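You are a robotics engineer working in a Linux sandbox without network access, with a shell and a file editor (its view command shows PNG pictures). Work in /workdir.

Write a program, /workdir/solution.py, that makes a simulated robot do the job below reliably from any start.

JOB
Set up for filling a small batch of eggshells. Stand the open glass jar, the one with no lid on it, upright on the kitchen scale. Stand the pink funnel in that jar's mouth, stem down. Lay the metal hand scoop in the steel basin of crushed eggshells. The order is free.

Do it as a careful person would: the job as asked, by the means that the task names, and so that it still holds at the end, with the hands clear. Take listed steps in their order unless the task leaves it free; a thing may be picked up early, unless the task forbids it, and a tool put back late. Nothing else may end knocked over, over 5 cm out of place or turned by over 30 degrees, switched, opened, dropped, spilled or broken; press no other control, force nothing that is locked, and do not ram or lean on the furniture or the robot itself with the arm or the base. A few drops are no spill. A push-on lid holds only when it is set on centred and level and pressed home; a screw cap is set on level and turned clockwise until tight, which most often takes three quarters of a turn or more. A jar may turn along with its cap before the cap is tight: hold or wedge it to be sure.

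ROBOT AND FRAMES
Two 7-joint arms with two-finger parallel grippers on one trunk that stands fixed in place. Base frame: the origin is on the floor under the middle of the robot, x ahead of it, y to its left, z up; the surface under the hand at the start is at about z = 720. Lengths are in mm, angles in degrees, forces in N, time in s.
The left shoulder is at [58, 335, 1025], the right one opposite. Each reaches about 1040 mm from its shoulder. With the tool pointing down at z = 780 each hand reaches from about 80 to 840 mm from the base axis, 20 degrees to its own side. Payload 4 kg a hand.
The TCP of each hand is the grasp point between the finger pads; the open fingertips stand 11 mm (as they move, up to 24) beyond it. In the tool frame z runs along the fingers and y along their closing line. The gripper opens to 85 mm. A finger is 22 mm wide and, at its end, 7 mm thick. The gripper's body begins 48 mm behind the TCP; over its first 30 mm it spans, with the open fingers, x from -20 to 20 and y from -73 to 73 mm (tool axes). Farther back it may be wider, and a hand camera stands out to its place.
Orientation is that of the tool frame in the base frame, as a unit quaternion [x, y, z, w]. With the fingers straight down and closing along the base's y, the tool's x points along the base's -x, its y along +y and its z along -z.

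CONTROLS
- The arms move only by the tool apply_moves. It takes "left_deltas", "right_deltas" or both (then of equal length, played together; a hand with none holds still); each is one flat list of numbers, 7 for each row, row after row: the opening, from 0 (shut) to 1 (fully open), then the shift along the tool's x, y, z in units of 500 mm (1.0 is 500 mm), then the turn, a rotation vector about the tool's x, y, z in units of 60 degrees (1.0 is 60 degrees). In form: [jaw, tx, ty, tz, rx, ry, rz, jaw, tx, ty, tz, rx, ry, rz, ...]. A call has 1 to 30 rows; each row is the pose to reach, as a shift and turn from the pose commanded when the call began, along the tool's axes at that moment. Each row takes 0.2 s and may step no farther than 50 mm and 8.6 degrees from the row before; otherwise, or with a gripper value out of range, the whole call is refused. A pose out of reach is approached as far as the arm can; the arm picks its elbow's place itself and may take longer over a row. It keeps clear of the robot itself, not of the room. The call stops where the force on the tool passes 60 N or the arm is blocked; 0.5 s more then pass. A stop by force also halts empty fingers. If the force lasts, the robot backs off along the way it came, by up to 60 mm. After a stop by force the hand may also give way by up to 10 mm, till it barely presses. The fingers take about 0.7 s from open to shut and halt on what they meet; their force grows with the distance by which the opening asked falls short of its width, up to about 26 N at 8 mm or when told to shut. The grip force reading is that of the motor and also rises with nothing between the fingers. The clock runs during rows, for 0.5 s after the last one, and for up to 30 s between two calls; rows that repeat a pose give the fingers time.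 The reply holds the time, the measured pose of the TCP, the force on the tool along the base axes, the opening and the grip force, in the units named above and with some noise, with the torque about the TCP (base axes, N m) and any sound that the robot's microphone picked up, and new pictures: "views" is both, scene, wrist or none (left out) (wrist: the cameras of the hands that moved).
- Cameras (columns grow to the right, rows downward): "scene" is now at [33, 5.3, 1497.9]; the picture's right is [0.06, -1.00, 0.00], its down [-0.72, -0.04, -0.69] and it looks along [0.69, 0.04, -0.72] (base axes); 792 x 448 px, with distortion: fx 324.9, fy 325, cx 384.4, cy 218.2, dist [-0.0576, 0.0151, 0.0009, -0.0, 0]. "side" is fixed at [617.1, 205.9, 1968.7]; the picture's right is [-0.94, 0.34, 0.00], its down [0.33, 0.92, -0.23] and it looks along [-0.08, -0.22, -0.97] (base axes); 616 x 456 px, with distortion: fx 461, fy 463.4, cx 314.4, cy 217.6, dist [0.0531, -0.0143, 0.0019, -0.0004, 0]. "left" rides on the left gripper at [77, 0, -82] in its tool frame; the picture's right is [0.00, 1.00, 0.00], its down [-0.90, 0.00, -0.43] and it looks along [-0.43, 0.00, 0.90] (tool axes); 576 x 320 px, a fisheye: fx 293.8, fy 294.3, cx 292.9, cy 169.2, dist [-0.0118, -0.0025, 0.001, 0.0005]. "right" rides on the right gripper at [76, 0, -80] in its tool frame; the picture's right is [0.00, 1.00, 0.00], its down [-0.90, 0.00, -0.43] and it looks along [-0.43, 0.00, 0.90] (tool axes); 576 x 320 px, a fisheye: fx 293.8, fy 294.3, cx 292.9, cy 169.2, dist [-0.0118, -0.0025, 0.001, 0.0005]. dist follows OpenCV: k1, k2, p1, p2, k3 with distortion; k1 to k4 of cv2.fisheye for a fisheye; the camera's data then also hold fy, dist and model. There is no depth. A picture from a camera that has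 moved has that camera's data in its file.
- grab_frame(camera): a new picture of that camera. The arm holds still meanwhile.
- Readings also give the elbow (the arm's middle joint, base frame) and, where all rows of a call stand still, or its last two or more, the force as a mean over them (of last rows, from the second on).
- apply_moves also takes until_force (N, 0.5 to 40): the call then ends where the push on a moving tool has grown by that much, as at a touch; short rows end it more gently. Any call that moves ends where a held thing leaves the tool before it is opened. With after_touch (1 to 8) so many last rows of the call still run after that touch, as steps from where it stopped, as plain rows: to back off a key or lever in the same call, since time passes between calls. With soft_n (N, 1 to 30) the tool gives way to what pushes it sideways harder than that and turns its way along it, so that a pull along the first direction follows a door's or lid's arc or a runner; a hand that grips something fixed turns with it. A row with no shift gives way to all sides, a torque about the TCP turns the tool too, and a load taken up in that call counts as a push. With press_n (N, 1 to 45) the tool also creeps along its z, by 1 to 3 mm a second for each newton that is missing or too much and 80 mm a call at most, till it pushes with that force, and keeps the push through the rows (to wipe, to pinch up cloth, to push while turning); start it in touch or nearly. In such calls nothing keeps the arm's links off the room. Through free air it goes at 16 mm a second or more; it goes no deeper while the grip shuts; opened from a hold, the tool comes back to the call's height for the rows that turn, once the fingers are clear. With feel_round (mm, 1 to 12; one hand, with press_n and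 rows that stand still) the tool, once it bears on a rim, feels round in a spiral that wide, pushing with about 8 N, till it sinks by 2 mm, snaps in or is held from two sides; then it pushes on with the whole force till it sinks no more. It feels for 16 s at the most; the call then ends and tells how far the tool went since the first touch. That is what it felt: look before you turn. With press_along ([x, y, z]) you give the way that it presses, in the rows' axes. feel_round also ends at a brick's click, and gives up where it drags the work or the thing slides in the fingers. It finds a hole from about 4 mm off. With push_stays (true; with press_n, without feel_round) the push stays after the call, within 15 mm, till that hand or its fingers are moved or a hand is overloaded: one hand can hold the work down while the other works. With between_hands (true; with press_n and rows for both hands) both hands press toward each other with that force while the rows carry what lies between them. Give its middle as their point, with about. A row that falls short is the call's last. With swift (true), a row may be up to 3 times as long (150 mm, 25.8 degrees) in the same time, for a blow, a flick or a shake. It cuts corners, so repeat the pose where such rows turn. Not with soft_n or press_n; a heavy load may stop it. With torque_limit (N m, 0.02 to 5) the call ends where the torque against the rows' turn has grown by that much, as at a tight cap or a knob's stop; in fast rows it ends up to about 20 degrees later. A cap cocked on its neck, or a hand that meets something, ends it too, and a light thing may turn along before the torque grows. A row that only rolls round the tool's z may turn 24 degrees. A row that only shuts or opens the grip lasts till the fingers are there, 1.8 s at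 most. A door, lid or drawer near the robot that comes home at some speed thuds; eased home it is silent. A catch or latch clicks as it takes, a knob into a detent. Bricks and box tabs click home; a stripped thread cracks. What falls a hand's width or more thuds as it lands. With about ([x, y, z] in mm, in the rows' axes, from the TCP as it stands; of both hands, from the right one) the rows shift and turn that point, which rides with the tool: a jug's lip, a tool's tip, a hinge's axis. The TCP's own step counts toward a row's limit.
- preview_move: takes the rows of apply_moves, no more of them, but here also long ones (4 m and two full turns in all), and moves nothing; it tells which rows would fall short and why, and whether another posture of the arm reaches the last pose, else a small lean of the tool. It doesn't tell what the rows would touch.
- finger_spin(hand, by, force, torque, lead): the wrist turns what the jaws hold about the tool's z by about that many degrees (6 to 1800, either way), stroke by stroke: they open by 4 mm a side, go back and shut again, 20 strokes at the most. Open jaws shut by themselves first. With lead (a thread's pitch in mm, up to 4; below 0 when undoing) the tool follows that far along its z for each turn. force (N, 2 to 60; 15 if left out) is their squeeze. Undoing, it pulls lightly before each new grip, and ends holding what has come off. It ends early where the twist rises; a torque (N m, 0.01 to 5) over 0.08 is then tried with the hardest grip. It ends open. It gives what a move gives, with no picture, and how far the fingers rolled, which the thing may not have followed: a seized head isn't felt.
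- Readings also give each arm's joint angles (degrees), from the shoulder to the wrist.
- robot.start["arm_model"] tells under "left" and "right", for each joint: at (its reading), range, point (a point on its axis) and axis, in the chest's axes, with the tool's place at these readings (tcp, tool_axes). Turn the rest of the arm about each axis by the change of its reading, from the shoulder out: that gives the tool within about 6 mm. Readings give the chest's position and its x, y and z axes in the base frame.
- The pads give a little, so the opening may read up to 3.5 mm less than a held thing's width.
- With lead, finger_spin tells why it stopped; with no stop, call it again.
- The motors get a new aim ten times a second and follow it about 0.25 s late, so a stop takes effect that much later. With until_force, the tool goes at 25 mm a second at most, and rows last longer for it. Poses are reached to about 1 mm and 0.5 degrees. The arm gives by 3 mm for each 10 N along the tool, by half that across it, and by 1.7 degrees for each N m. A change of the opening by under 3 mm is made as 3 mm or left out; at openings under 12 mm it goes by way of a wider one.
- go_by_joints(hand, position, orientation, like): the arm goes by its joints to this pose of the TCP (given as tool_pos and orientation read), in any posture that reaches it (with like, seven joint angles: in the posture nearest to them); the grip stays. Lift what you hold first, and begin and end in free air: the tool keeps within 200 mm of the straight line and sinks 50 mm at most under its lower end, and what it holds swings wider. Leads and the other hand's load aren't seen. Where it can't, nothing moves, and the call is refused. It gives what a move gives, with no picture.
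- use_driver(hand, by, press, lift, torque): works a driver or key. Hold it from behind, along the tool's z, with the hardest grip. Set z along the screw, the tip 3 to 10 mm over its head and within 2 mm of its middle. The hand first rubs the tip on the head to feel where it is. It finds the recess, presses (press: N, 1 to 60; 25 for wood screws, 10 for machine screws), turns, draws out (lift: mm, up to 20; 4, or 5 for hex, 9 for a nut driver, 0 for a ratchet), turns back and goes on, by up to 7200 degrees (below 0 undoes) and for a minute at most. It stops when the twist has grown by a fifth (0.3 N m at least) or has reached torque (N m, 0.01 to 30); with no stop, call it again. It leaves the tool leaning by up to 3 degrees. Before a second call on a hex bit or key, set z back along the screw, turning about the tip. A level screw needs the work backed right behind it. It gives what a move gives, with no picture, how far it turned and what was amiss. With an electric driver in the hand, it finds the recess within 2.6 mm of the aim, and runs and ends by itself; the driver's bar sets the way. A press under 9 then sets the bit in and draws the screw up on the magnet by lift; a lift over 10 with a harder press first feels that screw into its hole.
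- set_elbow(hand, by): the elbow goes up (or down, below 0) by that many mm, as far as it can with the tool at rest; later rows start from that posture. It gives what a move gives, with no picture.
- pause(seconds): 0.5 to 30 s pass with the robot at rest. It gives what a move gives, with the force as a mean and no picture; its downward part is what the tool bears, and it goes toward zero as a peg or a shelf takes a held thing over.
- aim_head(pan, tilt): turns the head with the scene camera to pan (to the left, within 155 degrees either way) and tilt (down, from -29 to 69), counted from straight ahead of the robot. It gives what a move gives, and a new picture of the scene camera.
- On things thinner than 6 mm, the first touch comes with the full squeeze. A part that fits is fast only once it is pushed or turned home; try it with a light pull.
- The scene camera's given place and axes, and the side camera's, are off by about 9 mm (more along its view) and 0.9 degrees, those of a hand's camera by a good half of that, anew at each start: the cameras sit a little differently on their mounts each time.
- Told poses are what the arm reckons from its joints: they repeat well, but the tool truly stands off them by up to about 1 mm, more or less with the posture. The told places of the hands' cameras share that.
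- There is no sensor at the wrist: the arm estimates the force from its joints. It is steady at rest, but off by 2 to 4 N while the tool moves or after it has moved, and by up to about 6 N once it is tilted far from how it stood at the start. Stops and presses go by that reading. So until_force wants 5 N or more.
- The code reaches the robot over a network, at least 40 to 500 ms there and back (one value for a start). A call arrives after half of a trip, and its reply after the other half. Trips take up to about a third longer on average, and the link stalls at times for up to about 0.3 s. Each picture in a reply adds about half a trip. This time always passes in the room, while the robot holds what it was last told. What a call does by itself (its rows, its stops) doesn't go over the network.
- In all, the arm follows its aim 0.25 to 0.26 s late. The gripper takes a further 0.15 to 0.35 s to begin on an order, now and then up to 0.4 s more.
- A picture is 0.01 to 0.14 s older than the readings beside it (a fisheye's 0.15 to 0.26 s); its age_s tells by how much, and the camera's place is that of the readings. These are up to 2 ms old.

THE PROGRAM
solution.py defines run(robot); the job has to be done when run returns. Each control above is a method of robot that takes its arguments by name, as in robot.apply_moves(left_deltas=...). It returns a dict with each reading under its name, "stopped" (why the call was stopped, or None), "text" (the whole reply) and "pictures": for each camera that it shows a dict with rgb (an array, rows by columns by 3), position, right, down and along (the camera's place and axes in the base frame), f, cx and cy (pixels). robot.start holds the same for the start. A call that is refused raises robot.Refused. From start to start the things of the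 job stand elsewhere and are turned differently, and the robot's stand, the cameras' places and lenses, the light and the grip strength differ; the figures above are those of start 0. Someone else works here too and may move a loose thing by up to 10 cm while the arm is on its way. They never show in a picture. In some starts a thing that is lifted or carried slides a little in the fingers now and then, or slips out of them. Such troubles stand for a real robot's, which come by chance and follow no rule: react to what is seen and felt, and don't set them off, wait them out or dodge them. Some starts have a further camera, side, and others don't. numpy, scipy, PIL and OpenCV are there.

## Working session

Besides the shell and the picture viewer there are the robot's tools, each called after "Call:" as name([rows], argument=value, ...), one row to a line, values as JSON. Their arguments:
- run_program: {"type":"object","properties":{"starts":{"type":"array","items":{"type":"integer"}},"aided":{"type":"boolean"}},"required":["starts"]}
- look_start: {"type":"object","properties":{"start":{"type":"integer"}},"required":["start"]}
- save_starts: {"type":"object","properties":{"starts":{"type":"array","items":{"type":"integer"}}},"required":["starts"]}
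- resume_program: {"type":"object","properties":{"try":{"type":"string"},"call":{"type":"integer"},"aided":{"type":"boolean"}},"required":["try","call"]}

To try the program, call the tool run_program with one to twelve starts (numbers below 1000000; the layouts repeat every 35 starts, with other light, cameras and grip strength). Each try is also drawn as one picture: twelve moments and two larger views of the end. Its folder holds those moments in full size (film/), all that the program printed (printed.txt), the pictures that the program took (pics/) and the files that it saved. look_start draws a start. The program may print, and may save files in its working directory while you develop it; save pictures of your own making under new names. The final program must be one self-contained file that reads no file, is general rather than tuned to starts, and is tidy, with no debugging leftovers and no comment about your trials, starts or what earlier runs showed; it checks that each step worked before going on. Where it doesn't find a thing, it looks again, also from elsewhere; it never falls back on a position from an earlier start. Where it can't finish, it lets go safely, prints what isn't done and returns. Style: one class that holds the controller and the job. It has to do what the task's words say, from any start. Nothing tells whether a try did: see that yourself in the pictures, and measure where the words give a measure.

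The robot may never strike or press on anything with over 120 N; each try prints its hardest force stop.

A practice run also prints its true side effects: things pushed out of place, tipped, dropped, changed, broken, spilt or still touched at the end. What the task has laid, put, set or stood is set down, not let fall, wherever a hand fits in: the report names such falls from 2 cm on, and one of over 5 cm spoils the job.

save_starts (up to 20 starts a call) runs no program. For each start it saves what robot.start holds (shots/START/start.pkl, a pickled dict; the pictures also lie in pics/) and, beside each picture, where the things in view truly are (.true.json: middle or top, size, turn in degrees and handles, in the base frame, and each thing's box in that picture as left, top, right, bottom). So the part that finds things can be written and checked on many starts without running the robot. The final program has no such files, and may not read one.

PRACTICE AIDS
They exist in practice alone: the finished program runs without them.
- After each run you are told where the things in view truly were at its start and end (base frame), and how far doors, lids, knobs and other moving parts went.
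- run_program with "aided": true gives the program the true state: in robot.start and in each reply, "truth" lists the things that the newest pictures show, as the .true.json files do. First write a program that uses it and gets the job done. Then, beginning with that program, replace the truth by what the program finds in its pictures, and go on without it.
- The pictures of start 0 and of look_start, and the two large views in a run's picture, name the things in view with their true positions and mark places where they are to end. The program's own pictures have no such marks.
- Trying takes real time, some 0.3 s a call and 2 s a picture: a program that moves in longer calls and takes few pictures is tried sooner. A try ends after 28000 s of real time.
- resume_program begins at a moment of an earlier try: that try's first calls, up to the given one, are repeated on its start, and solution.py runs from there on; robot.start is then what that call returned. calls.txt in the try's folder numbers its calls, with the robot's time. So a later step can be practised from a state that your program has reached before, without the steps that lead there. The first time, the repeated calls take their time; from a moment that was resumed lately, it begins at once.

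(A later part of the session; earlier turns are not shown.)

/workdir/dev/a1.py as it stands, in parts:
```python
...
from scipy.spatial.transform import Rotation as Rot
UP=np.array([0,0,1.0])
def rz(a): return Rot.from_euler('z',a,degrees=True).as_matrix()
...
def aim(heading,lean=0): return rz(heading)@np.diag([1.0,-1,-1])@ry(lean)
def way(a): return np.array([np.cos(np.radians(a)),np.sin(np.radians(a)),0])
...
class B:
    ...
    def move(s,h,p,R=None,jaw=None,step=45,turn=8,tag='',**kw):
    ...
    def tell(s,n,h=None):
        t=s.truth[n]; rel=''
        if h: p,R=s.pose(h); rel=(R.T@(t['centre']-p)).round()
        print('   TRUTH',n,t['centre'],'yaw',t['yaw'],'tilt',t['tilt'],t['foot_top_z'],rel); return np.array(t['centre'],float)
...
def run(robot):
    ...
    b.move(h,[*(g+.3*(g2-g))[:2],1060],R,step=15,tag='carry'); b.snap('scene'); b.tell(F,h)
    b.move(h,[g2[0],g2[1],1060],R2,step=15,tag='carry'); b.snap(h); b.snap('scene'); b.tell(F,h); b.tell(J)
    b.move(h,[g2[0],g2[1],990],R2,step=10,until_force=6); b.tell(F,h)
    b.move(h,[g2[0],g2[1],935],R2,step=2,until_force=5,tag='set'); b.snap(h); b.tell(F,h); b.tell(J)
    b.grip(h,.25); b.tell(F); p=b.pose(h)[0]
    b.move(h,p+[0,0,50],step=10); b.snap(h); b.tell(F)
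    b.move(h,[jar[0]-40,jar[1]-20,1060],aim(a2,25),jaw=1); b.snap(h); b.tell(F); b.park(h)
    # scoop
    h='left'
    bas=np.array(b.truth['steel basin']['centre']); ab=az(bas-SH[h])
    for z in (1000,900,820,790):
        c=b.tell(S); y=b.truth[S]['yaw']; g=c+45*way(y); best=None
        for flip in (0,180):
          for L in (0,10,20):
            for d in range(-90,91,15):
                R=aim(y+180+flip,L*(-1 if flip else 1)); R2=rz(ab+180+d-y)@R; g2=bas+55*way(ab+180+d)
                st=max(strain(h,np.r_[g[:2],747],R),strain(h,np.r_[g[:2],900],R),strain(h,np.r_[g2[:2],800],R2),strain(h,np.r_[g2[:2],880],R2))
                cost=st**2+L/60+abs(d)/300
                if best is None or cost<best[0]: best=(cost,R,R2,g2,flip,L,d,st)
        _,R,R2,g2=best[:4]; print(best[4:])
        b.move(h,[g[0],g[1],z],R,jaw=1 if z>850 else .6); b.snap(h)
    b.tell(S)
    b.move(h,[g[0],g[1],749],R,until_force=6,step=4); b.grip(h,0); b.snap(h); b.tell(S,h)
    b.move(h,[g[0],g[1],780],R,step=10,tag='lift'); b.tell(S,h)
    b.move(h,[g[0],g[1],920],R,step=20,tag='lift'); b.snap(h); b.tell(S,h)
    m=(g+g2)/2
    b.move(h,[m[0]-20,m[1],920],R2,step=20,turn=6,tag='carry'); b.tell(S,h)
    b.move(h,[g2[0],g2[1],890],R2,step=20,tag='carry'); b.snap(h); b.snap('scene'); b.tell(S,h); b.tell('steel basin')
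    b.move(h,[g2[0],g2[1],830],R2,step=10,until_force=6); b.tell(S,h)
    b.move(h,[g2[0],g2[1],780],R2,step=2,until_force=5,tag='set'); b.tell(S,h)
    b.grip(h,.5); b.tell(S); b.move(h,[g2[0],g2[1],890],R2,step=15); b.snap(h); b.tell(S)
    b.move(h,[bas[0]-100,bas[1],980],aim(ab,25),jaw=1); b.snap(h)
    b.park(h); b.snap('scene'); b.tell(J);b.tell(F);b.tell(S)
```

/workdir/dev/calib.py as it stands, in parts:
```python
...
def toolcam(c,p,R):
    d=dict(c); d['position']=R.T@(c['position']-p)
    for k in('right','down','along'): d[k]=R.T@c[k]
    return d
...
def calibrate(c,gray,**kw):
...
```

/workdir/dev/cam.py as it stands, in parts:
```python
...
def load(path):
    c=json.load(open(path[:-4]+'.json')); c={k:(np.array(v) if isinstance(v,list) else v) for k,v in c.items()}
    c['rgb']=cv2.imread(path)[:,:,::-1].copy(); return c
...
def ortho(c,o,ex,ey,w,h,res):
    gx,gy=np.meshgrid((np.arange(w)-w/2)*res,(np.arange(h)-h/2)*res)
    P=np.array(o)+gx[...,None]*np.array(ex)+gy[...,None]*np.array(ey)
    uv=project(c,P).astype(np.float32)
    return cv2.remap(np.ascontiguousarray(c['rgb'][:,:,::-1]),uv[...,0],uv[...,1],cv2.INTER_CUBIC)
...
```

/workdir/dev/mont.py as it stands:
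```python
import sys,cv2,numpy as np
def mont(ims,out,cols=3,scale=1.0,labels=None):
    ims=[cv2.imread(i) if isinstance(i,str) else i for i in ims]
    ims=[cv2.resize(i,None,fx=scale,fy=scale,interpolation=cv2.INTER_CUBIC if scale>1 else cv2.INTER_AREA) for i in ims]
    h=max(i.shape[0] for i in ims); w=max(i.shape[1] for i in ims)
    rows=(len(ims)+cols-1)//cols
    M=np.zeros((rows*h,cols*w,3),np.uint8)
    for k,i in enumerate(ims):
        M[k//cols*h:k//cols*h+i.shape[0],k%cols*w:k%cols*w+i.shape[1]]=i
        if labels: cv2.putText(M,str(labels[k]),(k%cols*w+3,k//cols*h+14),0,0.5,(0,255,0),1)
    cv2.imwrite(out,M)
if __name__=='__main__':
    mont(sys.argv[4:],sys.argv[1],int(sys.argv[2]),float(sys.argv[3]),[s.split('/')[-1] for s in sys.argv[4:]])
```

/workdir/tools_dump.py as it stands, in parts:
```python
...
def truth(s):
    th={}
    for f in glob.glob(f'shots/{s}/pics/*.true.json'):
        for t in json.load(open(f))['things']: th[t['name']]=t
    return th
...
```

Call:
run_program(starts=[0,1,2,3], aided=true)

```text
start 0: the program ran to its end; ended at 116 s after 78 calls; force stops 0; side effects: none; picture: runs/006_start0/film.png
truly, at the start (base frame, mm): strained jar middle [358.0, -185.0, 799.0], turned -4.0 degrees; kitchen scale pan top [598.0, -100.0, 738.0], turned -90.0 degrees; funnel middle [510.0, 108.0, 834.0], turned -90.0 degrees; hand scoop middle [448.0, 341.0, 741.0], turned -31.0 degrees; steel basin middle [800.0, 200.0, 773.0], turned -90.0 degrees; measuring jug middle [525.0, 120.0, 792.0], turned 0.0 degrees
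truly, at the end (base frame, mm): strained jar middle [597.0, -100.0, 817.0], turned -8.0 degrees; kitchen scale pan top [598.0, -100.0, 738.0], turned -90.0 degrees; funnel middle [590.0, -111.0, 888.0], turned -115.0 degrees; hand scoop middle [782.0, 212.0, 857.0], turned 141.0 degrees; steel basin middle [800.0, 200.0, 773.0], turned -90.0 degrees; lid middle [420.0, -460.0, 727.0], turned -90.0 degrees
truly, parts that move: kitchen scale tare button slides from 0 (shut) to 2 (open) mm: -0 at the start, -0 to -0 on the way, -0 at the end
4, -0.8] open 17.6 25.6 J [ -7  44 -19 100  23  49   7] None 
   TRUTH hand scoop [447.0, 337.0, 771.0] yaw -30.0 tilt 2 [749.0, 793.0] [-43.   4.  17.]
lift l t 90.1 to [487. 318. 920.] err [-1.5 -0.1 -0.4] 0.2 F [-1.1, 0.0, -1.5] open 17.6 25.5 J [-10  32 -22  92  16  69  13] None 
   TRUTH hand scoop [446.0, 337.0, 911.0] yaw -30.0 tilt 2 [888.0, 934.0] [-41.   4.  16.]
carry l t 97.1 to [602. 277. 920.] err [0.3 0.3 0.6] 0.1 F [-2.0, -2.7, -1.0] open 17.6 26.0 J [  12   33   16   87  -19   55 -128] None 
   TRUTH hand scoop [638.0, 249.0, 912.0] yaw 141.0 tilt 2 [889.0, 935.0] [-43.   2.  16.]
carry l t 99.5 to [758. 236. 890.] err [-0.4  0.1  0.3] 0.4 F [-1.5, -0.5, -1.4] open 17.6 25.9 J [  11   56   17   46  -21   72 -137] None 
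   TRUTH hand scoop [794.0, 207.0, 881.0] yaw 141.0 tilt 2 [858.0, 904.0] [-44.   1.  17.]
   TRUTH steel basin [800.0, 200.0, 773.0] yaw -90.0 tilt 0 [720.0, 826.0] 
 l t 102.4 to [758. 236. 830.] err [ 0.2  0.6 19.8] 0.4 F [-2.4, -1.8, 2.9] open 17.6 26.1 J [  11   58   16   49  -22   66 -135] stopped in row 6 (left hand): the force on the tool changed by as much as was asked; the commanded pose now lies on the row's line, as far along as the tool got 
   TRUTH hand scoop [793.0, 209.0, 856.0] yaw 140.0 tilt 17 [804.0, 909.0] [-44.   2.   2.]
set l t 104.7 to [758. 236. 780.] err [-0.3  0.8 61.5] 0.4 F [-2.1, -1.7, 4.8] open 17.6 25.7 J [  11   59   16   50  -22   66 -135] stopped in row 8 (left hand): the force on the tool changed by as much as was asked; the commanded pose now lies on the row's line, as far along as the tool got 
   TRUTH hand scoop [791.0, 209.0, 852.0] yaw 140.0 tilt 22 [791.0, 913.0] [-44.   0.  -3.]
grip left 0.5 open 42.0 0.1 F [1.4, -0.6, -0.6] None
   TRUTH hand scoop [785.0, 211.0, 857.0] yaw 139.0 tilt 19 [800.0, 915.0] 
 l t 108.7 to [758. 236. 890.] err [ 0.3 -0.7 -1.9] 0.4 F [-1.6, 0.3, -1.2] open 42.4 0.1 J [  11   57   17   44  -21   73 -136] None 
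   TRUTH hand scoop [783.0, 212.0, 857.0] yaw 141.0 tilt 19 [801.0, 914.0] 
 l t 113.5 to [700. 200. 980.] err [ 0.5 -0.7 -0.3] 0.3 F [1.1, -1.5, 0.1] open 85.2 0.1 J [ 8 34 -6 78  7 44 -6] None 
 l t 116.4 to [ 330.  450. 1100.] err [-1.8 -0.6 -0.5] 0.5 F [0.5, -1.4, 0.0] open 85.2 0.1 J [-14  -3  10 100   0  83   0] None 
   TRUTH strained jar [597.0, -100.0, 817.0] yaw -8.0 tilt 0 [738.0, 896.0] 
   TRUTH funnel [590.0, -111.0, 888.0] yaw -115.0 tilt 3 [812.0, 964.0] 
   TRUTH hand scoop [782.0, 212.0, 857.0] yaw 141.0 tilt 19 [800.0, 914.0]

start 1: the program ran to its end; ended at 139 s after 78 calls; force stops 0; side effects: none; picture: runs/006_start1/film.png
truly, at the start (base frame, mm): strained jar middle [652.0, -264.0, 799.0], turned 105.0 degrees; kitchen scale pan top [598.0, -100.0, 738.0], turned -90.0 degrees; funnel middle [510.0, 108.0, 834.0], turned -90.0 degrees; hand scoop middle [363.0, 206.0, 741.0], turned -78.0 degrees; steel basin middle [800.0, 200.0, 773.0], turned -90.0 degrees; measuring jug middle [525.0, 120.0, 792.0], turned 0.0 degrees
truly, at the end (base frame, mm): strained jar middle [599.0, -101.0, 817.0], turned 122.0 degrees; kitchen scale pan top [598.0, -100.0, 738.0], turned -90.0 degrees; funnel middle [594.0, -113.0, 888.0], turned -112.0 degrees; hand scoop middle [774.0, 193.0, 849.0], turned -157.0 degrees; steel basin middle [800.0, 200.0, 773.0], turned -90.0 degrees; lid middle [420.0, -460.0, 727.0], turned -90.0 degrees
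truly, parts that move: kitchen scale tare button slides from 0 (shut) to 2 (open) mm: -0 at the start, -0 to -0 on the way, -0 at the end
3  0.4] 0.1 F [-1.2, 1.6, -3.2] open 17.5 19.7 J [ 25  37 -12 116  24  37  22] None 
   TRUTH hand scoop [360.0, 205.0, 772.0] yaw -77.0 tilt 1 [750.0, 794.0] [-43.   3.  16.]
lift l t 110.0 to [372. 162. 920.] err [0.3 0.2 0.1] 0.1 F [-0.9, 0.6, -2.7] open 17.5 19.6 J [ 20  22 -18 108  15  61  32] None 
   TRUTH hand scoop [361.0, 206.0, 911.0] yaw -77.0 tilt 1 [889.0, 933.0] [-43.   2.  17.]
carry l t 113.9 to [540. 172. 920.] err [ 0.1 -0.3 -0.2] 0.1 F [-1.6, 0.9, -2.7] open 17.5 19.7 J [  0  33 -35  93  32  56 114] None 
   TRUTH hand scoop [582.0, 189.0, 911.0] yaw -159.0 tilt 1 [889.0, 932.0] [-43.   3.  17.]
carry l t 116.8 to [748. 181. 890.] err [-0.4 -0.9 -0.2] 0.2 F [-1.8, 0.7, -1.1] open 17.5 20.2 J [  5  60 -31  45  34  74 132] None 
   TRUTH hand scoop [790.0, 199.0, 882.0] yaw -159.0 tilt 1 [860.0, 903.0] [-44.   3.  16.]
   TRUTH steel basin [800.0, 200.0, 773.0] yaw -90.0 tilt 0 [720.0, 826.0] 
 l t 120.9 to [748. 181. 830.] err [ 0.1 -0.5  9.6] 0.1 F [-1.6, 0.5, 3.3] open 17.5 19.5 J [  4  62 -30  48  35  68 130] stopped in row 6 (left hand): the force on the tool changed by as much as was asked; the commanded pose now lies on the row's line, as far along as the tool got 
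   TRUTH hand scoop [787.0, 197.0, 852.0] yaw -160.0 tilt 22 [790.0, 914.0] [-43.   2.  -5.]
set l t 124.9 to [748. 181. 780.] err [ 0.6 -0.7 39.1] 0.5 F [-2.8, 0.8, 4.9] open 17.3 20.0 J [  4  63 -30  50  36  65 130] stopped in row 16 (left hand): the force on the tool changed by as much as was asked; the commanded pose now lies on the row's line, as far along as the tool got 
   TRUTH hand scoop [783.0, 195.0, 842.0] yaw -160.0 tilt 34 [760.0, 923.0] [-41.   2. -16.]
grip left 0.5 open 42.7 0.1 F [-2.0, 1.0, 0.3] None
   TRUTH hand scoop [781.0, 194.0, 851.0] yaw -159.0 tilt 25 [784.0, 918.0] 
 l t 129.3 to [748. 181. 890.] err [ 0.5  1.7 -3. ] 0.8 F [-0.7, 0.4, -2.0] open 43.2 0.1 J [  5  60 -30  43  34  76 133] None 
   TRUTH hand scoop [775.0, 194.0, 851.0] yaw -157.0 tilt 22 [788.0, 913.0] 
 l t 134.5 to [700. 200. 980.] err [0.2 0.4 0.9] 0.4 F [-1.3, 1.3, -1.6] open 85.2 0.1 J [  6  34 -10  78   9  43  -7] None 
 l t 138.6 to [ 330.  450. 1100.] err [ 0.1 -1.  -0.9] 0.2 F [-1.7, 1.6, 0.5] open 85.2 0.0 J [-17  -2   7  99   0  83   1] None 
   TRUTH strained jar [599.0, -101.0, 817.0] yaw 122.0 tilt 0 [738.0, 896.0] 
   TRUTH funnel [594.0, -113.0, 888.0] yaw -112.0 tilt 2 [815.0, 961.0] 
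   TRUTH hand scoop [774.0, 193.0, 849.0] yaw -157.0 tilt 22 [786.0, 911.0]

start 2: the program ran to its end; ended at 119 s after 78 calls; force stops 0; side effects: none; picture: runs/006_start2/film.png
truly, at the start (base frame, mm): strained jar middle [387.0, -293.0, 799.0], turned -117.0 degrees; kitchen scale pan top [598.0, -100.0, 738.0], turned -90.0 degrees; funnel middle [510.0, 108.0, 834.0], turned -90.0 degrees; hand scoop middle [449.0, 406.0, 741.0], turned -17.0 degrees; steel basin middle [800.0, 200.0, 773.0], turned -90.0 degrees; measuring jug middle [525.0, 120.0, 792.0], turned 0.0 degrees; kitchen scale tare button middle [494.0, -155.0, 739.0], slid to -0.0 (shut 0.0, open 2.0); kitchen scale middle [580.0, -100.0, 729.0], turned -90.0 degrees
truly, at the end (base frame, mm): strained jar middle [597.0, -100.0, 817.0], turned -101.0 degrees; kitchen scale pan top [598.0, -100.0, 738.0], turned -90.0 degrees; funnel middle [591.0, -112.0, 888.0], turned -112.0 degrees; hand scoop middle [782.0, 215.0, 851.0], turned 144.0 degrees; steel basin middle [800.0, 200.0, 773.0], turned -90.0 degrees; lid middle [420.0, -460.0, 727.0], turned -90.0 degrees
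truly, parts that move: kitchen scale tare button slides from 0 (shut) to 2 (open) mm: -0 at the start, -0 to -0 on the way, -0 at the end
 -2.6] open 17.5 37.0 J [-11  44  -9  97  13  49  12] None 
   TRUTH hand scoop [449.0, 402.0, 772.0] yaw -15.0 tilt 3 [748.0, 796.0] [-42.   3.  16.]
lift l t 91.0 to [492. 393. 920.] err [-0.4  0.3  0. ] 0.3 F [-0.7, -1.2, -4.4] open 17.5 36.5 J [-14  32 -12  90  11  69  15] None 
   TRUTH hand scoop [448.0, 403.0, 912.0] yaw -15.0 tilt 3 [888.0, 936.0] [-42.   3.  16.]
carry l t 97.8 to [605. 314. 920.] err [0.1 0.9 1. ] 0.3 F [-2.3, 0.3, -3.0] open 17.5 36.9 J [  12   34   23   87  -24   57 -121] None 
   TRUTH hand scoop [641.0, 288.0, 913.0] yaw 141.0 tilt 3 [889.0, 936.0] [-43.   2.  16.]
carry l t 100.2 to [758. 236. 890.] err [-0.1 -1.   0.2] 0.3 F [0.0, -0.2, -1.6] open 17.5 37.0 J [  13   57   23   46  -27   73 -134] None 
   TRUTH hand scoop [793.0, 207.0, 882.0] yaw 141.0 tilt 3 [857.0, 906.0] [-42.   2.  16.]
   TRUTH steel basin [800.0, 200.0, 773.0] yaw -90.0 tilt 0 [720.0, 826.0] 
 l t 103.7 to [758. 236. 830.] err [0.  1.5 7.6] 0.4 F [-1.3, -1.4, 3.2] open 17.5 37.1 J [  13   60   22   50  -27   66 -132] stopped in row 7 (left hand): the force on the tool changed by as much as was asked; the commanded pose now lies on the row's line, as far along as the tool got 
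   TRUTH hand scoop [791.0, 211.0, 848.0] yaw 140.0 tilt 21 [789.0, 907.0] [-43.   1.  -3.]
set l t 106.9 to [758. 236. 780.] err [ 0.8  0.7 43.2] 0.5 F [-1.8, -0.1, 5.5] open 17.1 37.4 J [  13   60   22   51  -28   64 -132] stopped in row 13 (left hand): the force on the tool changed by as much as was asked; the commanded pose now lies on the row's line, as far along as the tool got 
   TRUTH hand scoop [789.0, 212.0, 841.0] yaw 140.0 tilt 29 [768.0, 915.0] [-41.   1. -10.]
grip left 0.5 open 42.9 0.1 F [-1.2, -1.2, 0.4] None
   TRUTH hand scoop [785.0, 213.0, 851.0] yaw 141.0 tilt 22 [788.0, 914.0] 
 l t 111.0 to [758. 236. 890.] err [-1.  -1.1 -3. ] 1.0 F [-1.2, -0.4, -2.2] open 42.9 0.0 J [  12   58   23   44  -26   75 -135] None 
   TRUTH hand scoop [782.0, 215.0, 851.0] yaw 144.0 tilt 21 [791.0, 911.0] 
 l t 115.7 to [700. 200. 980.] err [-0.2 -0.7 -0.4] 0.4 F [0.3, 1.5, -2.6] open 84.7 0.1 J [11 33 -1 79  2 43 -3] None 
 l t 118.7 to [ 330.  450. 1100.] err [-1.7 -1.1 -0.4] 0.2 F [0.4, -3.1, -1.7] open 84.7 0.0 J [ -8  -3  15 100   1  83   0] None 
   TRUTH strained jar [597.0, -100.0, 817.0] yaw -101.0 tilt 0 [738.0, 896.0] 
   TRUTH funnel [591.0, -112.0, 888.0] yaw -112.0 tilt 3 [813.0, 964.0] 
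   TRUTH hand scoop [782.0, 215.0, 851.0] yaw 144.0 tilt 21 [791.0, 911.0]

start 3: the program ran to its end; ended at 124 s after 81 calls; force stops 0; side effects: none; picture: runs/006_start3/film.png
truly, at the start (base frame, mm): strained jar middle [581.0, -321.0, 799.0], turned -65.0 degrees; kitchen scale pan top [598.0, -100.0, 738.0], turned -90.0 degrees; funnel middle [510.0, 108.0, 834.0], turned -90.0 degrees; hand scoop middle [381.0, 445.0, 741.0], turned -78.0 degrees; steel basin middle [800.0, 200.0, 773.0], turned -90.0 degrees; measuring jug middle [525.0, 120.0, 792.0], turned 0.0 degrees
truly, at the end (base frame, mm): strained jar middle [597.0, -101.0, 817.0], turned -44.0 degrees; kitchen scale pan top [598.0, -100.0, 738.0], turned -90.0 degrees; funnel middle [589.0, -112.0, 888.0], turned -117.0 degrees; hand scoop middle [785.0, 212.0, 861.0], turned 139.0 degrees; steel basin middle [800.0, 200.0, 773.0], turned -90.0 degrees; lid middle [420.0, -460.0, 727.0], turned -90.0 degrees
truly, parts that move: kitchen scale tare button slides from 0 (shut) to 2 (open) mm: -0 at the start, -0 to -0 on the way, -0 at the end
open 17.5 44.9 J [  1  36  -6 124  43  34  34] None 
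   TRUTH hand scoop [378.0, 444.0, 771.0] yaw -77.0 tilt 0 [751.0, 792.0] [-39.   3.  24.]
lift l t 94.8 to [390. 401. 920.] err [-0.1 -0.8  0.1] 0.4 F [-1.0, -0.5, -3.8] open 17.2 45.2 J [ -6  18 -14 115  28  58  52] None 
   TRUTH hand scoop [379.0, 443.0, 913.0] yaw -77.0 tilt 7 [884.0, 943.0] [-39.   2.  22.]
carry l t 104.1 to [554. 318. 920.] err [-0.1 -0.1 -0.5] 0.1 F [-1.8, -1.6, -1.4] open 17.2 44.3 J [  11   25   26  105  -38   46 -102] None 
   TRUTH hand scoop [589.0, 291.0, 910.0] yaw 140.0 tilt 8 [883.0, 937.0] [-38.   2.  24.]
carry l t 107.2 to [758. 236. 890.] err [ 0.4  0.4 -0.7] 0.2 F [-2.7, -1.5, -2.2] open 16.8 45.0 J [  14   52   26   61  -39   60 -122] None 
   TRUTH hand scoop [794.0, 209.0, 880.0] yaw 140.0 tilt 8 [853.0, 907.0] [-39.   2.  24.]
   TRUTH steel basin [800.0, 200.0, 773.0] yaw -90.0 tilt 0 [720.0, 826.0] 
 l t 109.1 to [758. 236. 830.] err [ 0.9  0.1 44.6] 0.1 F [-1.2, -4.0, 2.7] open 16.8 44.6 J [  13   53   25   62  -40   58 -121] stopped in row 3 (left hand): the force on the tool changed by as much as was asked; the commanded pose now lies on the row's line, as far along as the tool got 
   TRUTH hand scoop [794.0, 208.0, 865.0] yaw 140.0 tilt 8 [839.0, 892.0] [-39.   2.  24.]
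set l t 111.6 to [758. 236. 780.] err [ 1.2  0.2 86.3] 0.7 F [-1.7, -2.3, 2.8] open 16.8 45.3 J [  13   53   25   64  -40   56 -120] stopped in row 9 (left hand): the force on the tool changed by as much as was asked; the commanded pose now lies on the row's line, as far along as the tool got 
   TRUTH hand scoop [795.0, 208.0, 858.0] yaw 140.0 tilt 9 [831.0, 884.0] [-39.   2.  24.]
grip left 0.5 open 42.8 0.1 F [-1.6, -2.0, 1.0] None
   TRUTH hand scoop [786.0, 211.0, 861.0] yaw 140.0 tilt 20 [807.0, 915.0] 
 l t 114.7 to [758. 236. 890.] err [ 0.6 -0.1  0.7] 0.2 F [-2.3, -1.1, -0.8] open 42.8 0.0 J [  14   52   26   61  -39   60 -122] None 
   TRUTH hand scoop [789.0, 208.0, 863.0] yaw 136.0 tilt 20 [815.0, 911.0] 
 l t 120.0 to [700. 200. 980.] err [-0.4  0.1  0. ] 0.2 F [-1.0, -2.0, -1.1] open 85.2 0.0 J [14 33  5 79 -4 43  2] None 
 l t 123.7 to [ 330.  450. 1100.] err [ 0.2 -0.2  0. ] 0.2 F [-1.2, -2.8, 0.5] open 85.2 0.1 J [ -2  -3  21 100   1  83   0] None 
   TRUTH strained jar [597.0, -101.0, 817.0] yaw -44.0 tilt 0 [738.0, 896.0] 
   TRUTH funnel [589.0, -112.0, 888.0] yaw -117.0 tilt 3 [812.0, 964.0] 
   TRUTH hand scoop [785.0, 212.0, 861.0] yaw 139.0 tilt 20 [805.0, 916.0]
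```

```bash
cd /workdir; sed -e 's/the force on the tool changed.*//' runs/006_start1/printed.txt | cut -c1-200 | head -75
```

```text
right [-19.6, -2.5, 4.6, 99.0, 0.0, 83.4, 1.4] 8.1
left [-12.7, -2.6, 11.0, 99.0, 0.5, 83.5, 0.4] 16.3
 r t 21.3 to [ 568. -100. 1010.] err [ 0.9 -2.  -1.7] 0.3 F [-1.9, 0.8, 1.0] open 85.2 0.2 J [ 18  27 -15  81  17  61 -38] None 
   TRUTH strained jar [652.0, -264.0, 799.0] yaw 105.0 tilt 0 [720.0, 878.0] 
 r t 23.5 to [ 652. -264. 1000.] err [-0.3 -1.2  0. ] 0.3 F [-1.5, 0.1, 0.3] open 85.2 0.1 J [ -4  32 -18  74  11  61  -7] None 
   TRUTH strained jar [652.0, -264.0, 799.0] yaw 105.0 tilt 0 [720.0, 878.0] 
 r t 25.7 to [ 652. -264.  935.] err [ 0.3  1.3 -0.2] 0.1 F [-1.1, -0.1, 0.6] open 85.2 0.0 J [ -4  36 -18  81  14  50 -10] None 
   TRUTH strained jar [652.0, -264.0, 799.0] yaw 105.0 tilt 0 [720.0, 878.0] 
 r t 27.2 to [ 652. -264.  900.] err [-0.1  1.  -0.6] 0.1 F [0.4, -0.3, 0.8] open 85.2 0.0 J [ -4  38 -17  84  15  45 -11] None 
   TRUTH strained jar [652.0, -264.0, 799.0] yaw 105.0 tilt 0 [720.0, 878.0] 
 r t 28.5 to [ 652. -264.  900.] err [-0.4 -0.2  0.8] 0.1 F [-0.2, -0.1, 0.7] open 85.2 0.0 J [ -4  38 -17  84  15  45 -10] None 
   TRUTH strained jar [652.0, -264.0, 799.0] yaw 105.0 tilt 0 [720.0, 878.0] 
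 r t 31.0 to [ 651. -264.  876.] err [ 0.7  0.1 -0.9] 0.1 F [-1.1, -0.1, 1.9] open 85.2 0.1 J [ -3  40 -16  86  15  42 -11] None 
grip right 0 open 73.9 20.0 F [-1.2, 0.7, 3.7] None
   TRUTH strained jar [652.0, -264.0, 799.0] yaw 105.0 tilt 0 [720.0, 878.0] [-19.   0.  75.]
lift r t 35.3 to [ 651. -264.  916.] err [ 0.   0.  -0.7] 0.2 F [-0.2, 0.3, -3.9] open 73.2 18.0 J [ -4  37 -17  83  14  47 -10] None 
   TRUTH strained jar [653.0, -265.0, 837.0] yaw 105.0 tilt 1 [756.0, 918.0] [-18.   1.  77.]
carry r t 37.8 to [ 598. -264.  916.] err [ 0.6  0.2 -0.7] 0.1 F [-0.7, -0.4, -3.3] open 73.2 17.4 J [ -5  30 -17  95  14  42 -11] None 
   TRUTH strained jar [600.0, -265.0, 837.0] yaw 105.0 tilt 1 [756.0, 918.0] [-18.   1.  76.]
carry r t 41.1 to [ 598. -100.  916.] err [ 0.2 -0.5  0.1] 0.3 F [-1.0, -1.9, -3.0] open 73.2 17.5 J [ 10  36 -22  86  18  46 -13] None 
   TRUTH strained jar [601.0, -101.0, 838.0] yaw 122.0 tilt 2 [757.0, 918.0] [-18.   2.  76.]
{'name': 'kitchen scale pan', 'top': [598.0, -100.0, 738.0], 'size': [146.0, 140.0], 'yaw': -90.0}
set r t 45.3 to [ 598. -100.  886.] err [-0.2  0.3 10.6] 0.4 F [-0.5, 0.2, -1.5] open 73.2 18.4 J [ 11  37 -20  87  19  44 -14] stopped in row 14 (right hand): 
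   TRUTH strained jar [600.0, -101.0, 818.0] yaw 122.0 tilt 2 [737.0, 899.0] [-18.   2.  77.]
grip right 1 open 85.2 0.2 F [-1.4, 0.4, 1.3] None
 r t 49.9 to [ 598. -100.  960.] err [-0.2 -0.6 -0.9] 0.0 F [-1.7, -1.9, -0.2] open 85.2 0.0 J [ 10  33 -22  82  16  53 -12] None 
   TRUTH strained jar [600.0, -101.0, 817.0] yaw 122.0 tilt 0 [738.0, 896.0] 
   TRUTH funnel [510.0, 108.0, 834.0] yaw -90.0 tilt 0 [763.0, 904.0] 
 r t 52.9 to [ 464.   73. 1040.] err [-0.4  0.9  0.6] 0.3 F [-1.2, -0.8, 1.1] open 25.2 0.1 J [ 42  38  -6  54   4  88 -92] None 
   TRUTH funnel [510.0, 108.0, 834.0] yaw -90.0 tilt 0 [763.0, 904.0] 
 r t 54.4 to [464.  73. 970.] err [ 1.  -0.6 -0.1] 0.2 F [-1.2, -0.2, 1.9] open 25.2 0.1 J [ 42  40  -6  64   4  77 -92] None 
   TRUTH funnel [510.0, 108.0, 834.0] yaw -90.0 tilt 0 [763.0, 904.0] 
 r t 55.8 to [464.  73. 950.] err [-0.4 -0.1 -0.4] 0.3 F [-1.9, -1.2, 1.9] open 25.2 0.0 J [ 42  40  -6  67   4  73 -92] None 
   TRUTH funnel [510.0, 108.0, 834.0] yaw -90.0 tilt 0 [763.0, 904.0] 
 r t 59.0 to [464.  73. 912.] err [0.  0.2 0.2] 0.4 F [-1.1, -0.4, 1.2] open 25.2 0.1 J [ 41  42  -7  70   5  68 -92] None 
   TRUTH funnel [510.0, 108.0, 834.0] yaw -90.0 tilt 0 [763.0, 904.0] 
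grip right 0 open 5.3 17.4 F [-0.7, -1.7, 2.7] None
   TRUTH funnel [509.0, 107.0, 834.0] yaw -90.0 tilt 1 [762.0, 906.0] [  9. -55.  79.]
lift r t 64.3 to [ 464.   73. 1030.] err [-0.2  0.  -1.2] 0.4 F [-0.9, 1.2, 0.8] open 4.8 17.0 J [ 42  38  -6  55   4  87 -92] None 
   TRUTH funnel [506.0, 104.0, 946.0] yaw -90.0 tilt 4 [869.0, 1024.0] [  9. -52.  83.]
   TRUTH measuring jug [524.0, 119.0, 792.0] yaw 0.0 tilt 0 [720.0, 865.0] 
carry r t 66.4 to [ 486.   13. 1060.] err [0.6 0.5 0.4] 0.4 F [-1.8, -0.5, 0.4] open 4.8 17.4 J [ 36  34  -6  56   3  90 -86] None 
   TRUTH funnel [529.0, 44.0, 978.0] yaw -90.0 tilt 4 [900.0, 1055.0] [  9. -52.  82.]
carry r t 69.7 to [ 539. -127. 1060.] err [-0.4 -0.2 -0.6] 0.3 F [-1.5, 0.3, 0.2] open 4.8 17.1 J [ 23  29   0  65   0  86 -89] None 
   TRUTH funnel [590.0, -114.0, 977.0] yaw -112.0 tilt 4 [901.0, 1054.0] [  8. -52.  82.]
   TRUTH strained jar [600.0, -101.0, 817.0] yaw 122.0 tilt 0 [738.0, 896.0] 
 r t 74.8 to [ 539. -127.  990.] err [0.8 0.1 0.5] 0.2 F [-1.5, -0.2, 0.7] open 4.8 17.2 J [ 22  31  -1  74   0  74 -90] None 
   TRUTH funnel [592.0, -114.0, 909.0] yaw -112.0 tilt 4 [832.0, 985.0] [  9. -52.  82.]
set r t 78.5 to [ 539. -127.  935.] err [ 0.3  0.4 33. ] 0.8 F [-0.2, -0.2, 1.5] open 4.8 16.8 J [ 22  32  -1  78   1  70 -90] stopped in row 15 (right hand): 
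   TRUTH funnel [594.0, -113.0, 888.0] yaw -112.0 tilt 2 [814.0, 962.0] [  9. -54.  81.]
   TRUTH strained jar [599.0, -101.0, 817.0] yaw 122.0 tilt 0 [738.0, 896.0] 
grip right 0.25 open 20.9 0.1 F [-2.3, -0.4, 1.0] None
   TRUTH funnel [594.0, -113.0, 888.0] yaw -112.0 tilt 2 [815.0, 961.0] 
 r t 82.9 to [ 539. -128. 1018.] err [0.2 0.7 0. ] 0.1 F [-1.9, -0.8, 0.8] open 20.9 0.0 J [ 23  30   0  71   1  79 -90] None 
   TRUTH funnel [594.0, -113.0, 888.0] yaw -112.0 tilt 2 [815.0, 961.0] 
 r t 86.4 to [ 560. -121. 1060.] err [0.5 0.1 0.1] 0.2 F [-2.5, -1.0, 0.2] open 85.2 0.0 J [  7  16 -20  91   8  49  -6] None 
   TRUTH funnel [594.0, -113.0, 888.0] yaw -112.0 tilt 2 [815.0, 961.0] 
 r t 90.1 to [ 330. -450. 1100.] err [-0.7  0.3  1.7] 0.4 F [-2.2, -0.3, 0.7] open 85.2 0.0 J [-18  -2   5  99   1  84   0] None 
   TRUTH hand scoop [363.0, 206.0, 741.0] yaw -78.0 tilt 0 [720.0, 761.0] 
(180, 10, 30, np.float64(0.38664104623094236))
 l t 94.2 to [ 372.  162. 1000.] err [0.  1.2 0. ] 0.3 F [-1.7, 0.7, -0.8] open 85.2 0.2 J [ 19  16 -19  99  12  74  36] None 
   TRUTH hand scoop [363.0, 206.0, 741.0] yaw -78.0 tilt 0 [720.0, 761.0] 
(180, 10, 30, np.float64(0.38664104623094236))
 l t 96.8 to [372. 162. 900.] err [ 0.1 -1.3 -0.2] 0.3 F [-0.7, 2.2, -0.1] open 85.2 0.0 J [ 21  23 -18 109  16  57  31] None 
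   TRUTH hand scoop [363.0, 206.0, 741.0] yaw -78.0 tilt 0 [720.0, 761.0] 
(180, 10, 30, np.float64(0.38664104623094236))
 l t 98.3 to [372. 162. 820.] err [-0.6  0.2 -0.1] 0.3 F [-2.1, 0.2, -0.2] open 51.1 0.1 J [ 24  32 -15 115  21  44  25] None 
   TRUTH hand scoop [363.0, 206.0, 741.0] yaw -78.0 tilt 0 [720.0, 761.0] 
(180, 10, 30, np.float64(0.38664104623094236))
 l t 99.7 to [372. 162. 790.] err [ 0.6 -0.5  0.3] 0.6 F [-1.0, -0.6, 0.3] open 51.1 0.0 J [ 24  36 -13 116  23  38  23] None 
   TRUTH hand scoop [363.0, 206.0, 741.0] yaw -78.0 tilt 0 [720.0, 761.0] 
 l t 103.1 to [372. 162. 749.] err [-0.3 -0.3 -0.1] 0.4 F [-1.6, 0.8, 0.6] open 51.1 0.1 J [ 27  41 -10 117  26  32  20] None 
grip left 0 open 17.5 20.0 F [-1.5, 0.2, -0.5] None
   TRUTH hand scoop [360.0, 205.0, 741.0] yaw -76.0 tilt 2 [718.0, 763.0] [-42.   3.  16.]
lift l t 107.7 to [372. 162. 780.] err [-0.1 -0.3  0.4] 0.1 F [-1.2, 1.6, -3.2] open 17.5 19.7 J [ 25  37 -12 116  24  37  22] None 
```

View /workdir/runs/006_start3/film.png

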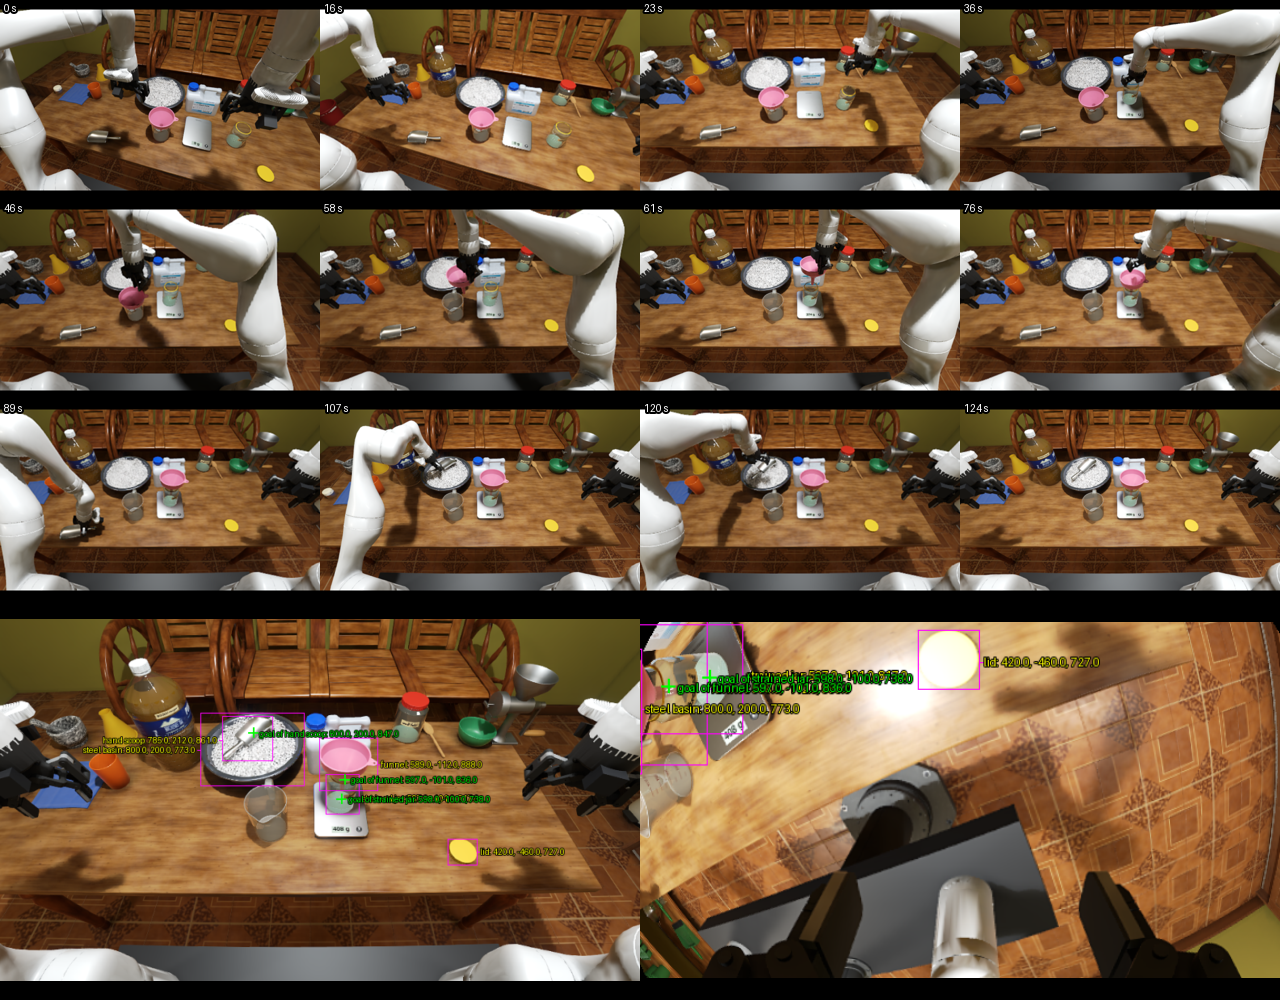

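```bash
cd /workdir; python3 dev/mont.py v.png 3 1 $(ls runs/006_start3/pics/*_left.png | tail -6) $(ls runs/006_start1/pics/*_left.png | tail -6); cd dev; cat > t.py <<'E'
from he import *
import glob
def calibrated(run,start,h):
    st=pickle.load(open(f'../shots/{start}/start.pkl','rb'))
    c0=toolcam(st['pictures'][h],np.array(st[h+'_tool_pos']),Rot.from_quat(st[h+'_orientation']).as_matrix())
    v=calibrate(c0,c0['rgb'].max(2))[0]; C0=np.c_[c0['right'],c0['down'],c0['along']]; out={}
    for f in sorted(glob.glob(f'../runs/{run}/pics/*_{h}.png')):
        c=load(f);R=np.c_[c['right'],c['down'],c['along']]@C0.T; c['position']=c['position']+R@v[:3]; C=R@Rot.from_rotvec(v[3:],degrees=True).as_matrix()@C0
        c['right'],c['down'],c['along']=C.T; out[f.split('/')[-1][:3]]=c
    return out
if __name__=='__main__':
    cs=calibrated('003_start0',0,'left')
    st=pickle.load(open(f'../shots/0/start.pkl','rb'))
    # plane sweep between two views
    A,Bc=cs['034'],cs['029']
    best=[]
    zs=np.arange(780,870,2.)
    for z in zs:
        a=cv2.cvtColor(ortho(A,[800,200,z],[1,0,0],[0,1,0],200,200,2),6).astype(np.float32);b=cv2.cvtColor(ortho(Bc,[800,200,z],[1,0,0],[0,1,0],200,200,2),6).astype(np.float32)
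        n=lambda x:(lambda d:d/np.sqrt(cv2.GaussianBlur(d*d,(0,0),5)+4))(cv2.GaussianBlur(x,(0,0),1)-cv2.GaussianBlur(x,(0,0),4))
        best.append(cv2.GaussianBlur(n(a)*n(b),(0,0),6))
    best=np.array(best);Z=zs[best.argmax(0)]
    print(Z[30:171:10,30:171:10].astype(int))
E
python3 t.py
```

```text
[[834 812 820 788 802 804 806 810 810 810 808 808 804 790 780]
 [818 818 820 792 810 810 816 820 854 820 814 810 810 806 780]
 [818 818 802 810 816 820 826 826 826 824 824 820 816 812 840]
 [818 808 814 816 820 832 834 832 830 830 780 828 822 818 850]
 [816 808 820 822 834 868 858 850 840 836 802 834 788 780 786]
 [812 816 824 824 836 848 850 850 848 802 842 836 788 780 788]
 [808 824 824 826 842 850 850 860 858 856 850 792 788 780 780]
 [804 822 852 846 780 814 864 864 862 858 828 814 806 800 780]
 [840 858 830 836 844 850 852 860 786 784 854 800 794 788 780]
 [822 826 828 834 838 846 848 856 788 852 852 796 824 816 812]
 [786 800 782 836 834 848 846 852 848 788 782 808 824 816 808]
 [784 786 782 788 818 842 814 790 790 790 780 836 832 812 806]
 [834 780 850 844 816 804 816 784 780 780 868 856 836 826 820]
 [780 780 840 834 824 816 864 800 816 868 868 868 840 824 814]
 [828 828 824 822 816 806 798 852 812 798 866 860 780 798 780]]
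```

View /workdir/v.png

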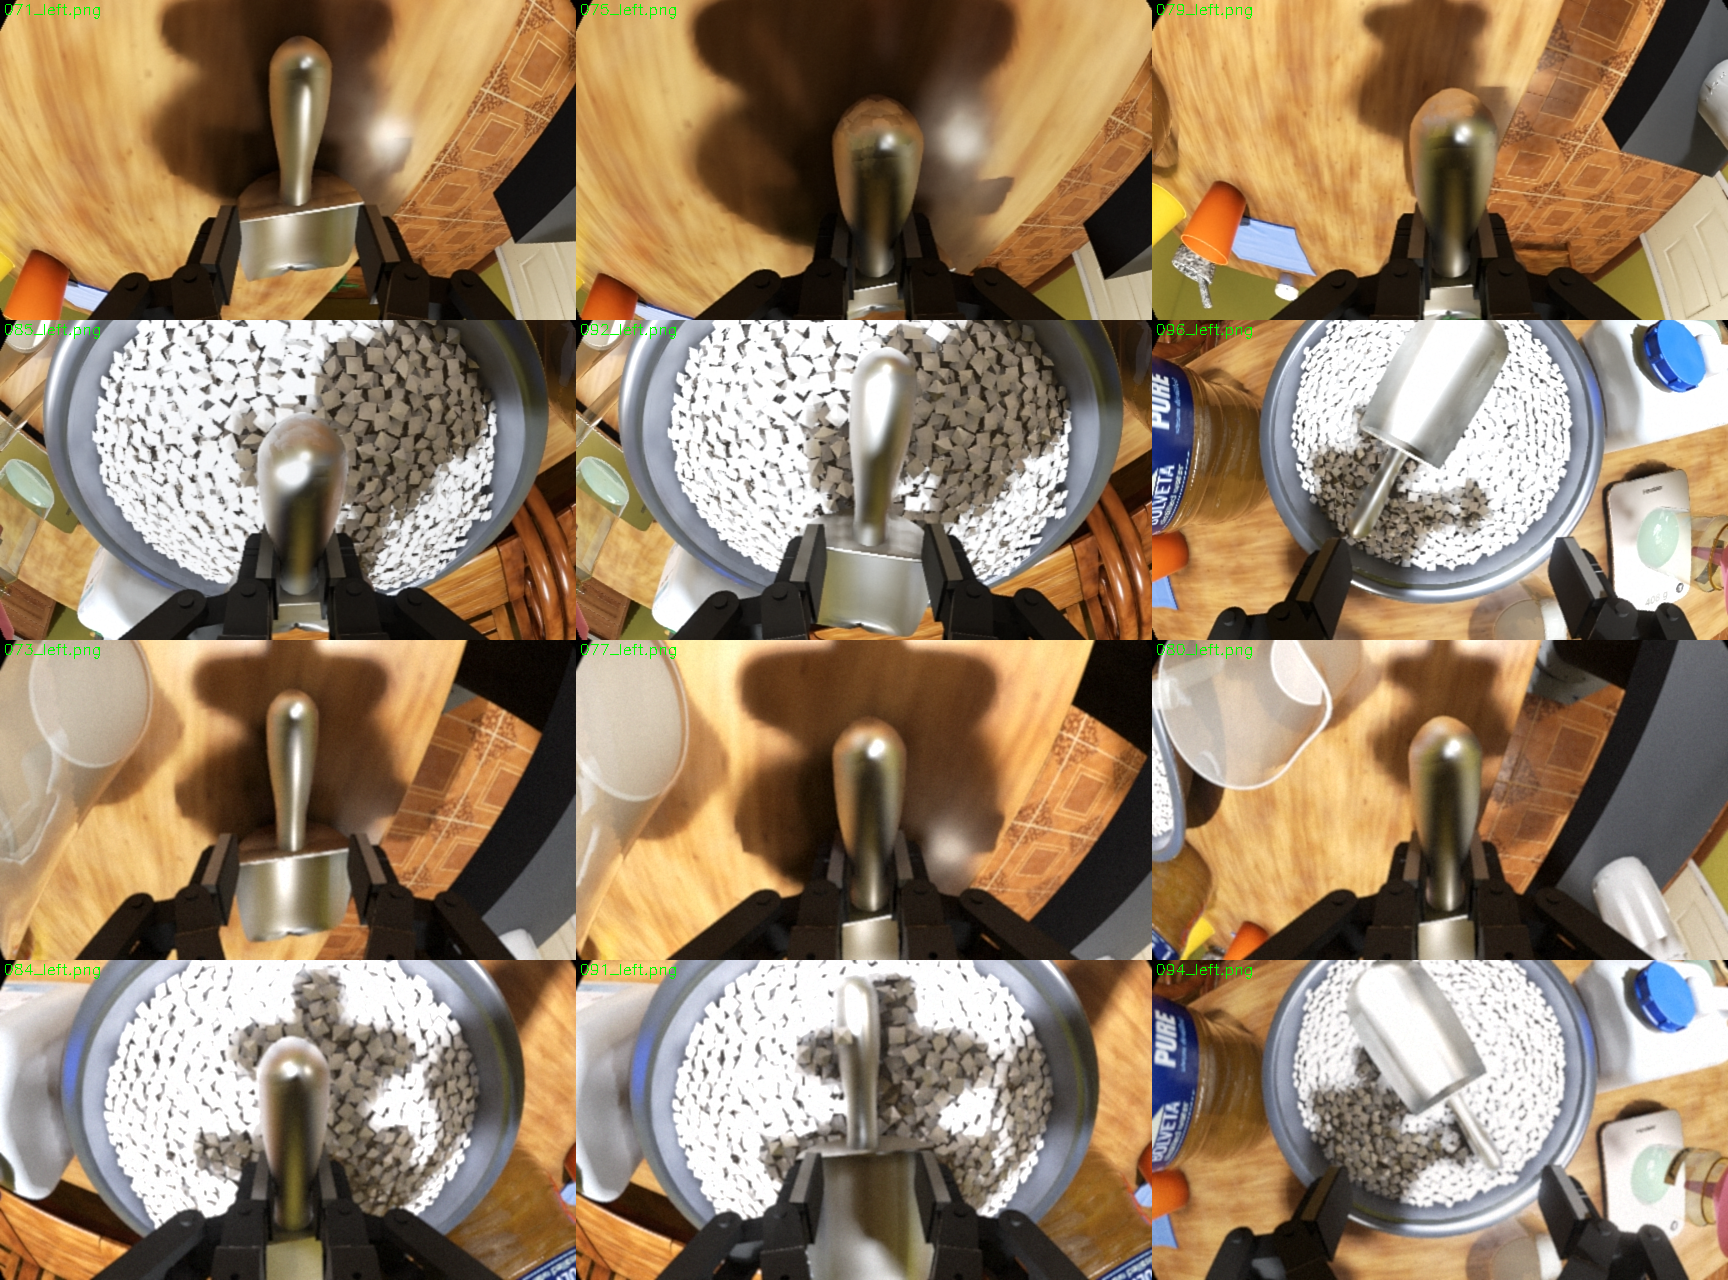

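```bash
cd /workdir; python3 - <<'E'
s=open('dev/a1.py').read()
s=s.replace("UP=np.array","import builtins\n_f=open('dbg.txt','w')\ndef print(*a): builtins.print(*a,file=_f,flush=True)\nUP=np.array",1)
old=s[s.index("            for d in range(-90,91,15):"):s.index("                st=max(")]
s=s.replace(old,"""            for d,sd in [(d,sd) for d in range(-30,61,15) for sd in (-1,1)]:
                R=aim(y+180+flip,L*(-1 if flip else 1)); y2=ab+180+d+90*sd; R2=rz(y2-y)@R; g2=bas+RAD*way(ab+180+d)+OFF*way(y2)
""")
s=s.replace("    h='left'\n    bas","    RAD,OFF=[(70,40),(90,40),(100,35)][int(b.truth[S]['centre'][0])%3]; print('RAD',RAD,OFF)\n    h='left'\n    bas")
s=s.replace("b.move(h,[g2[0],g2[1],830],R2,step=10,until_force=6); b.tell(S,h)","b.move(h,[g2[0],g2[1],860],R2,step=10,until_force=6); b.tell(S,h)")
s=s.replace("b.move(h,[g2[0],g2[1],780],R2,step=2,until_force=5","b.move(h,[g2[0],g2[1],800],R2,step=2,until_force=5")
s=s.replace("g=c+45*way(y)","g=c+42*way(y)")
open('dev/a2.py','w').write(s)
E
cp dev/a2.py solution.py
```

```text
(no output)
```

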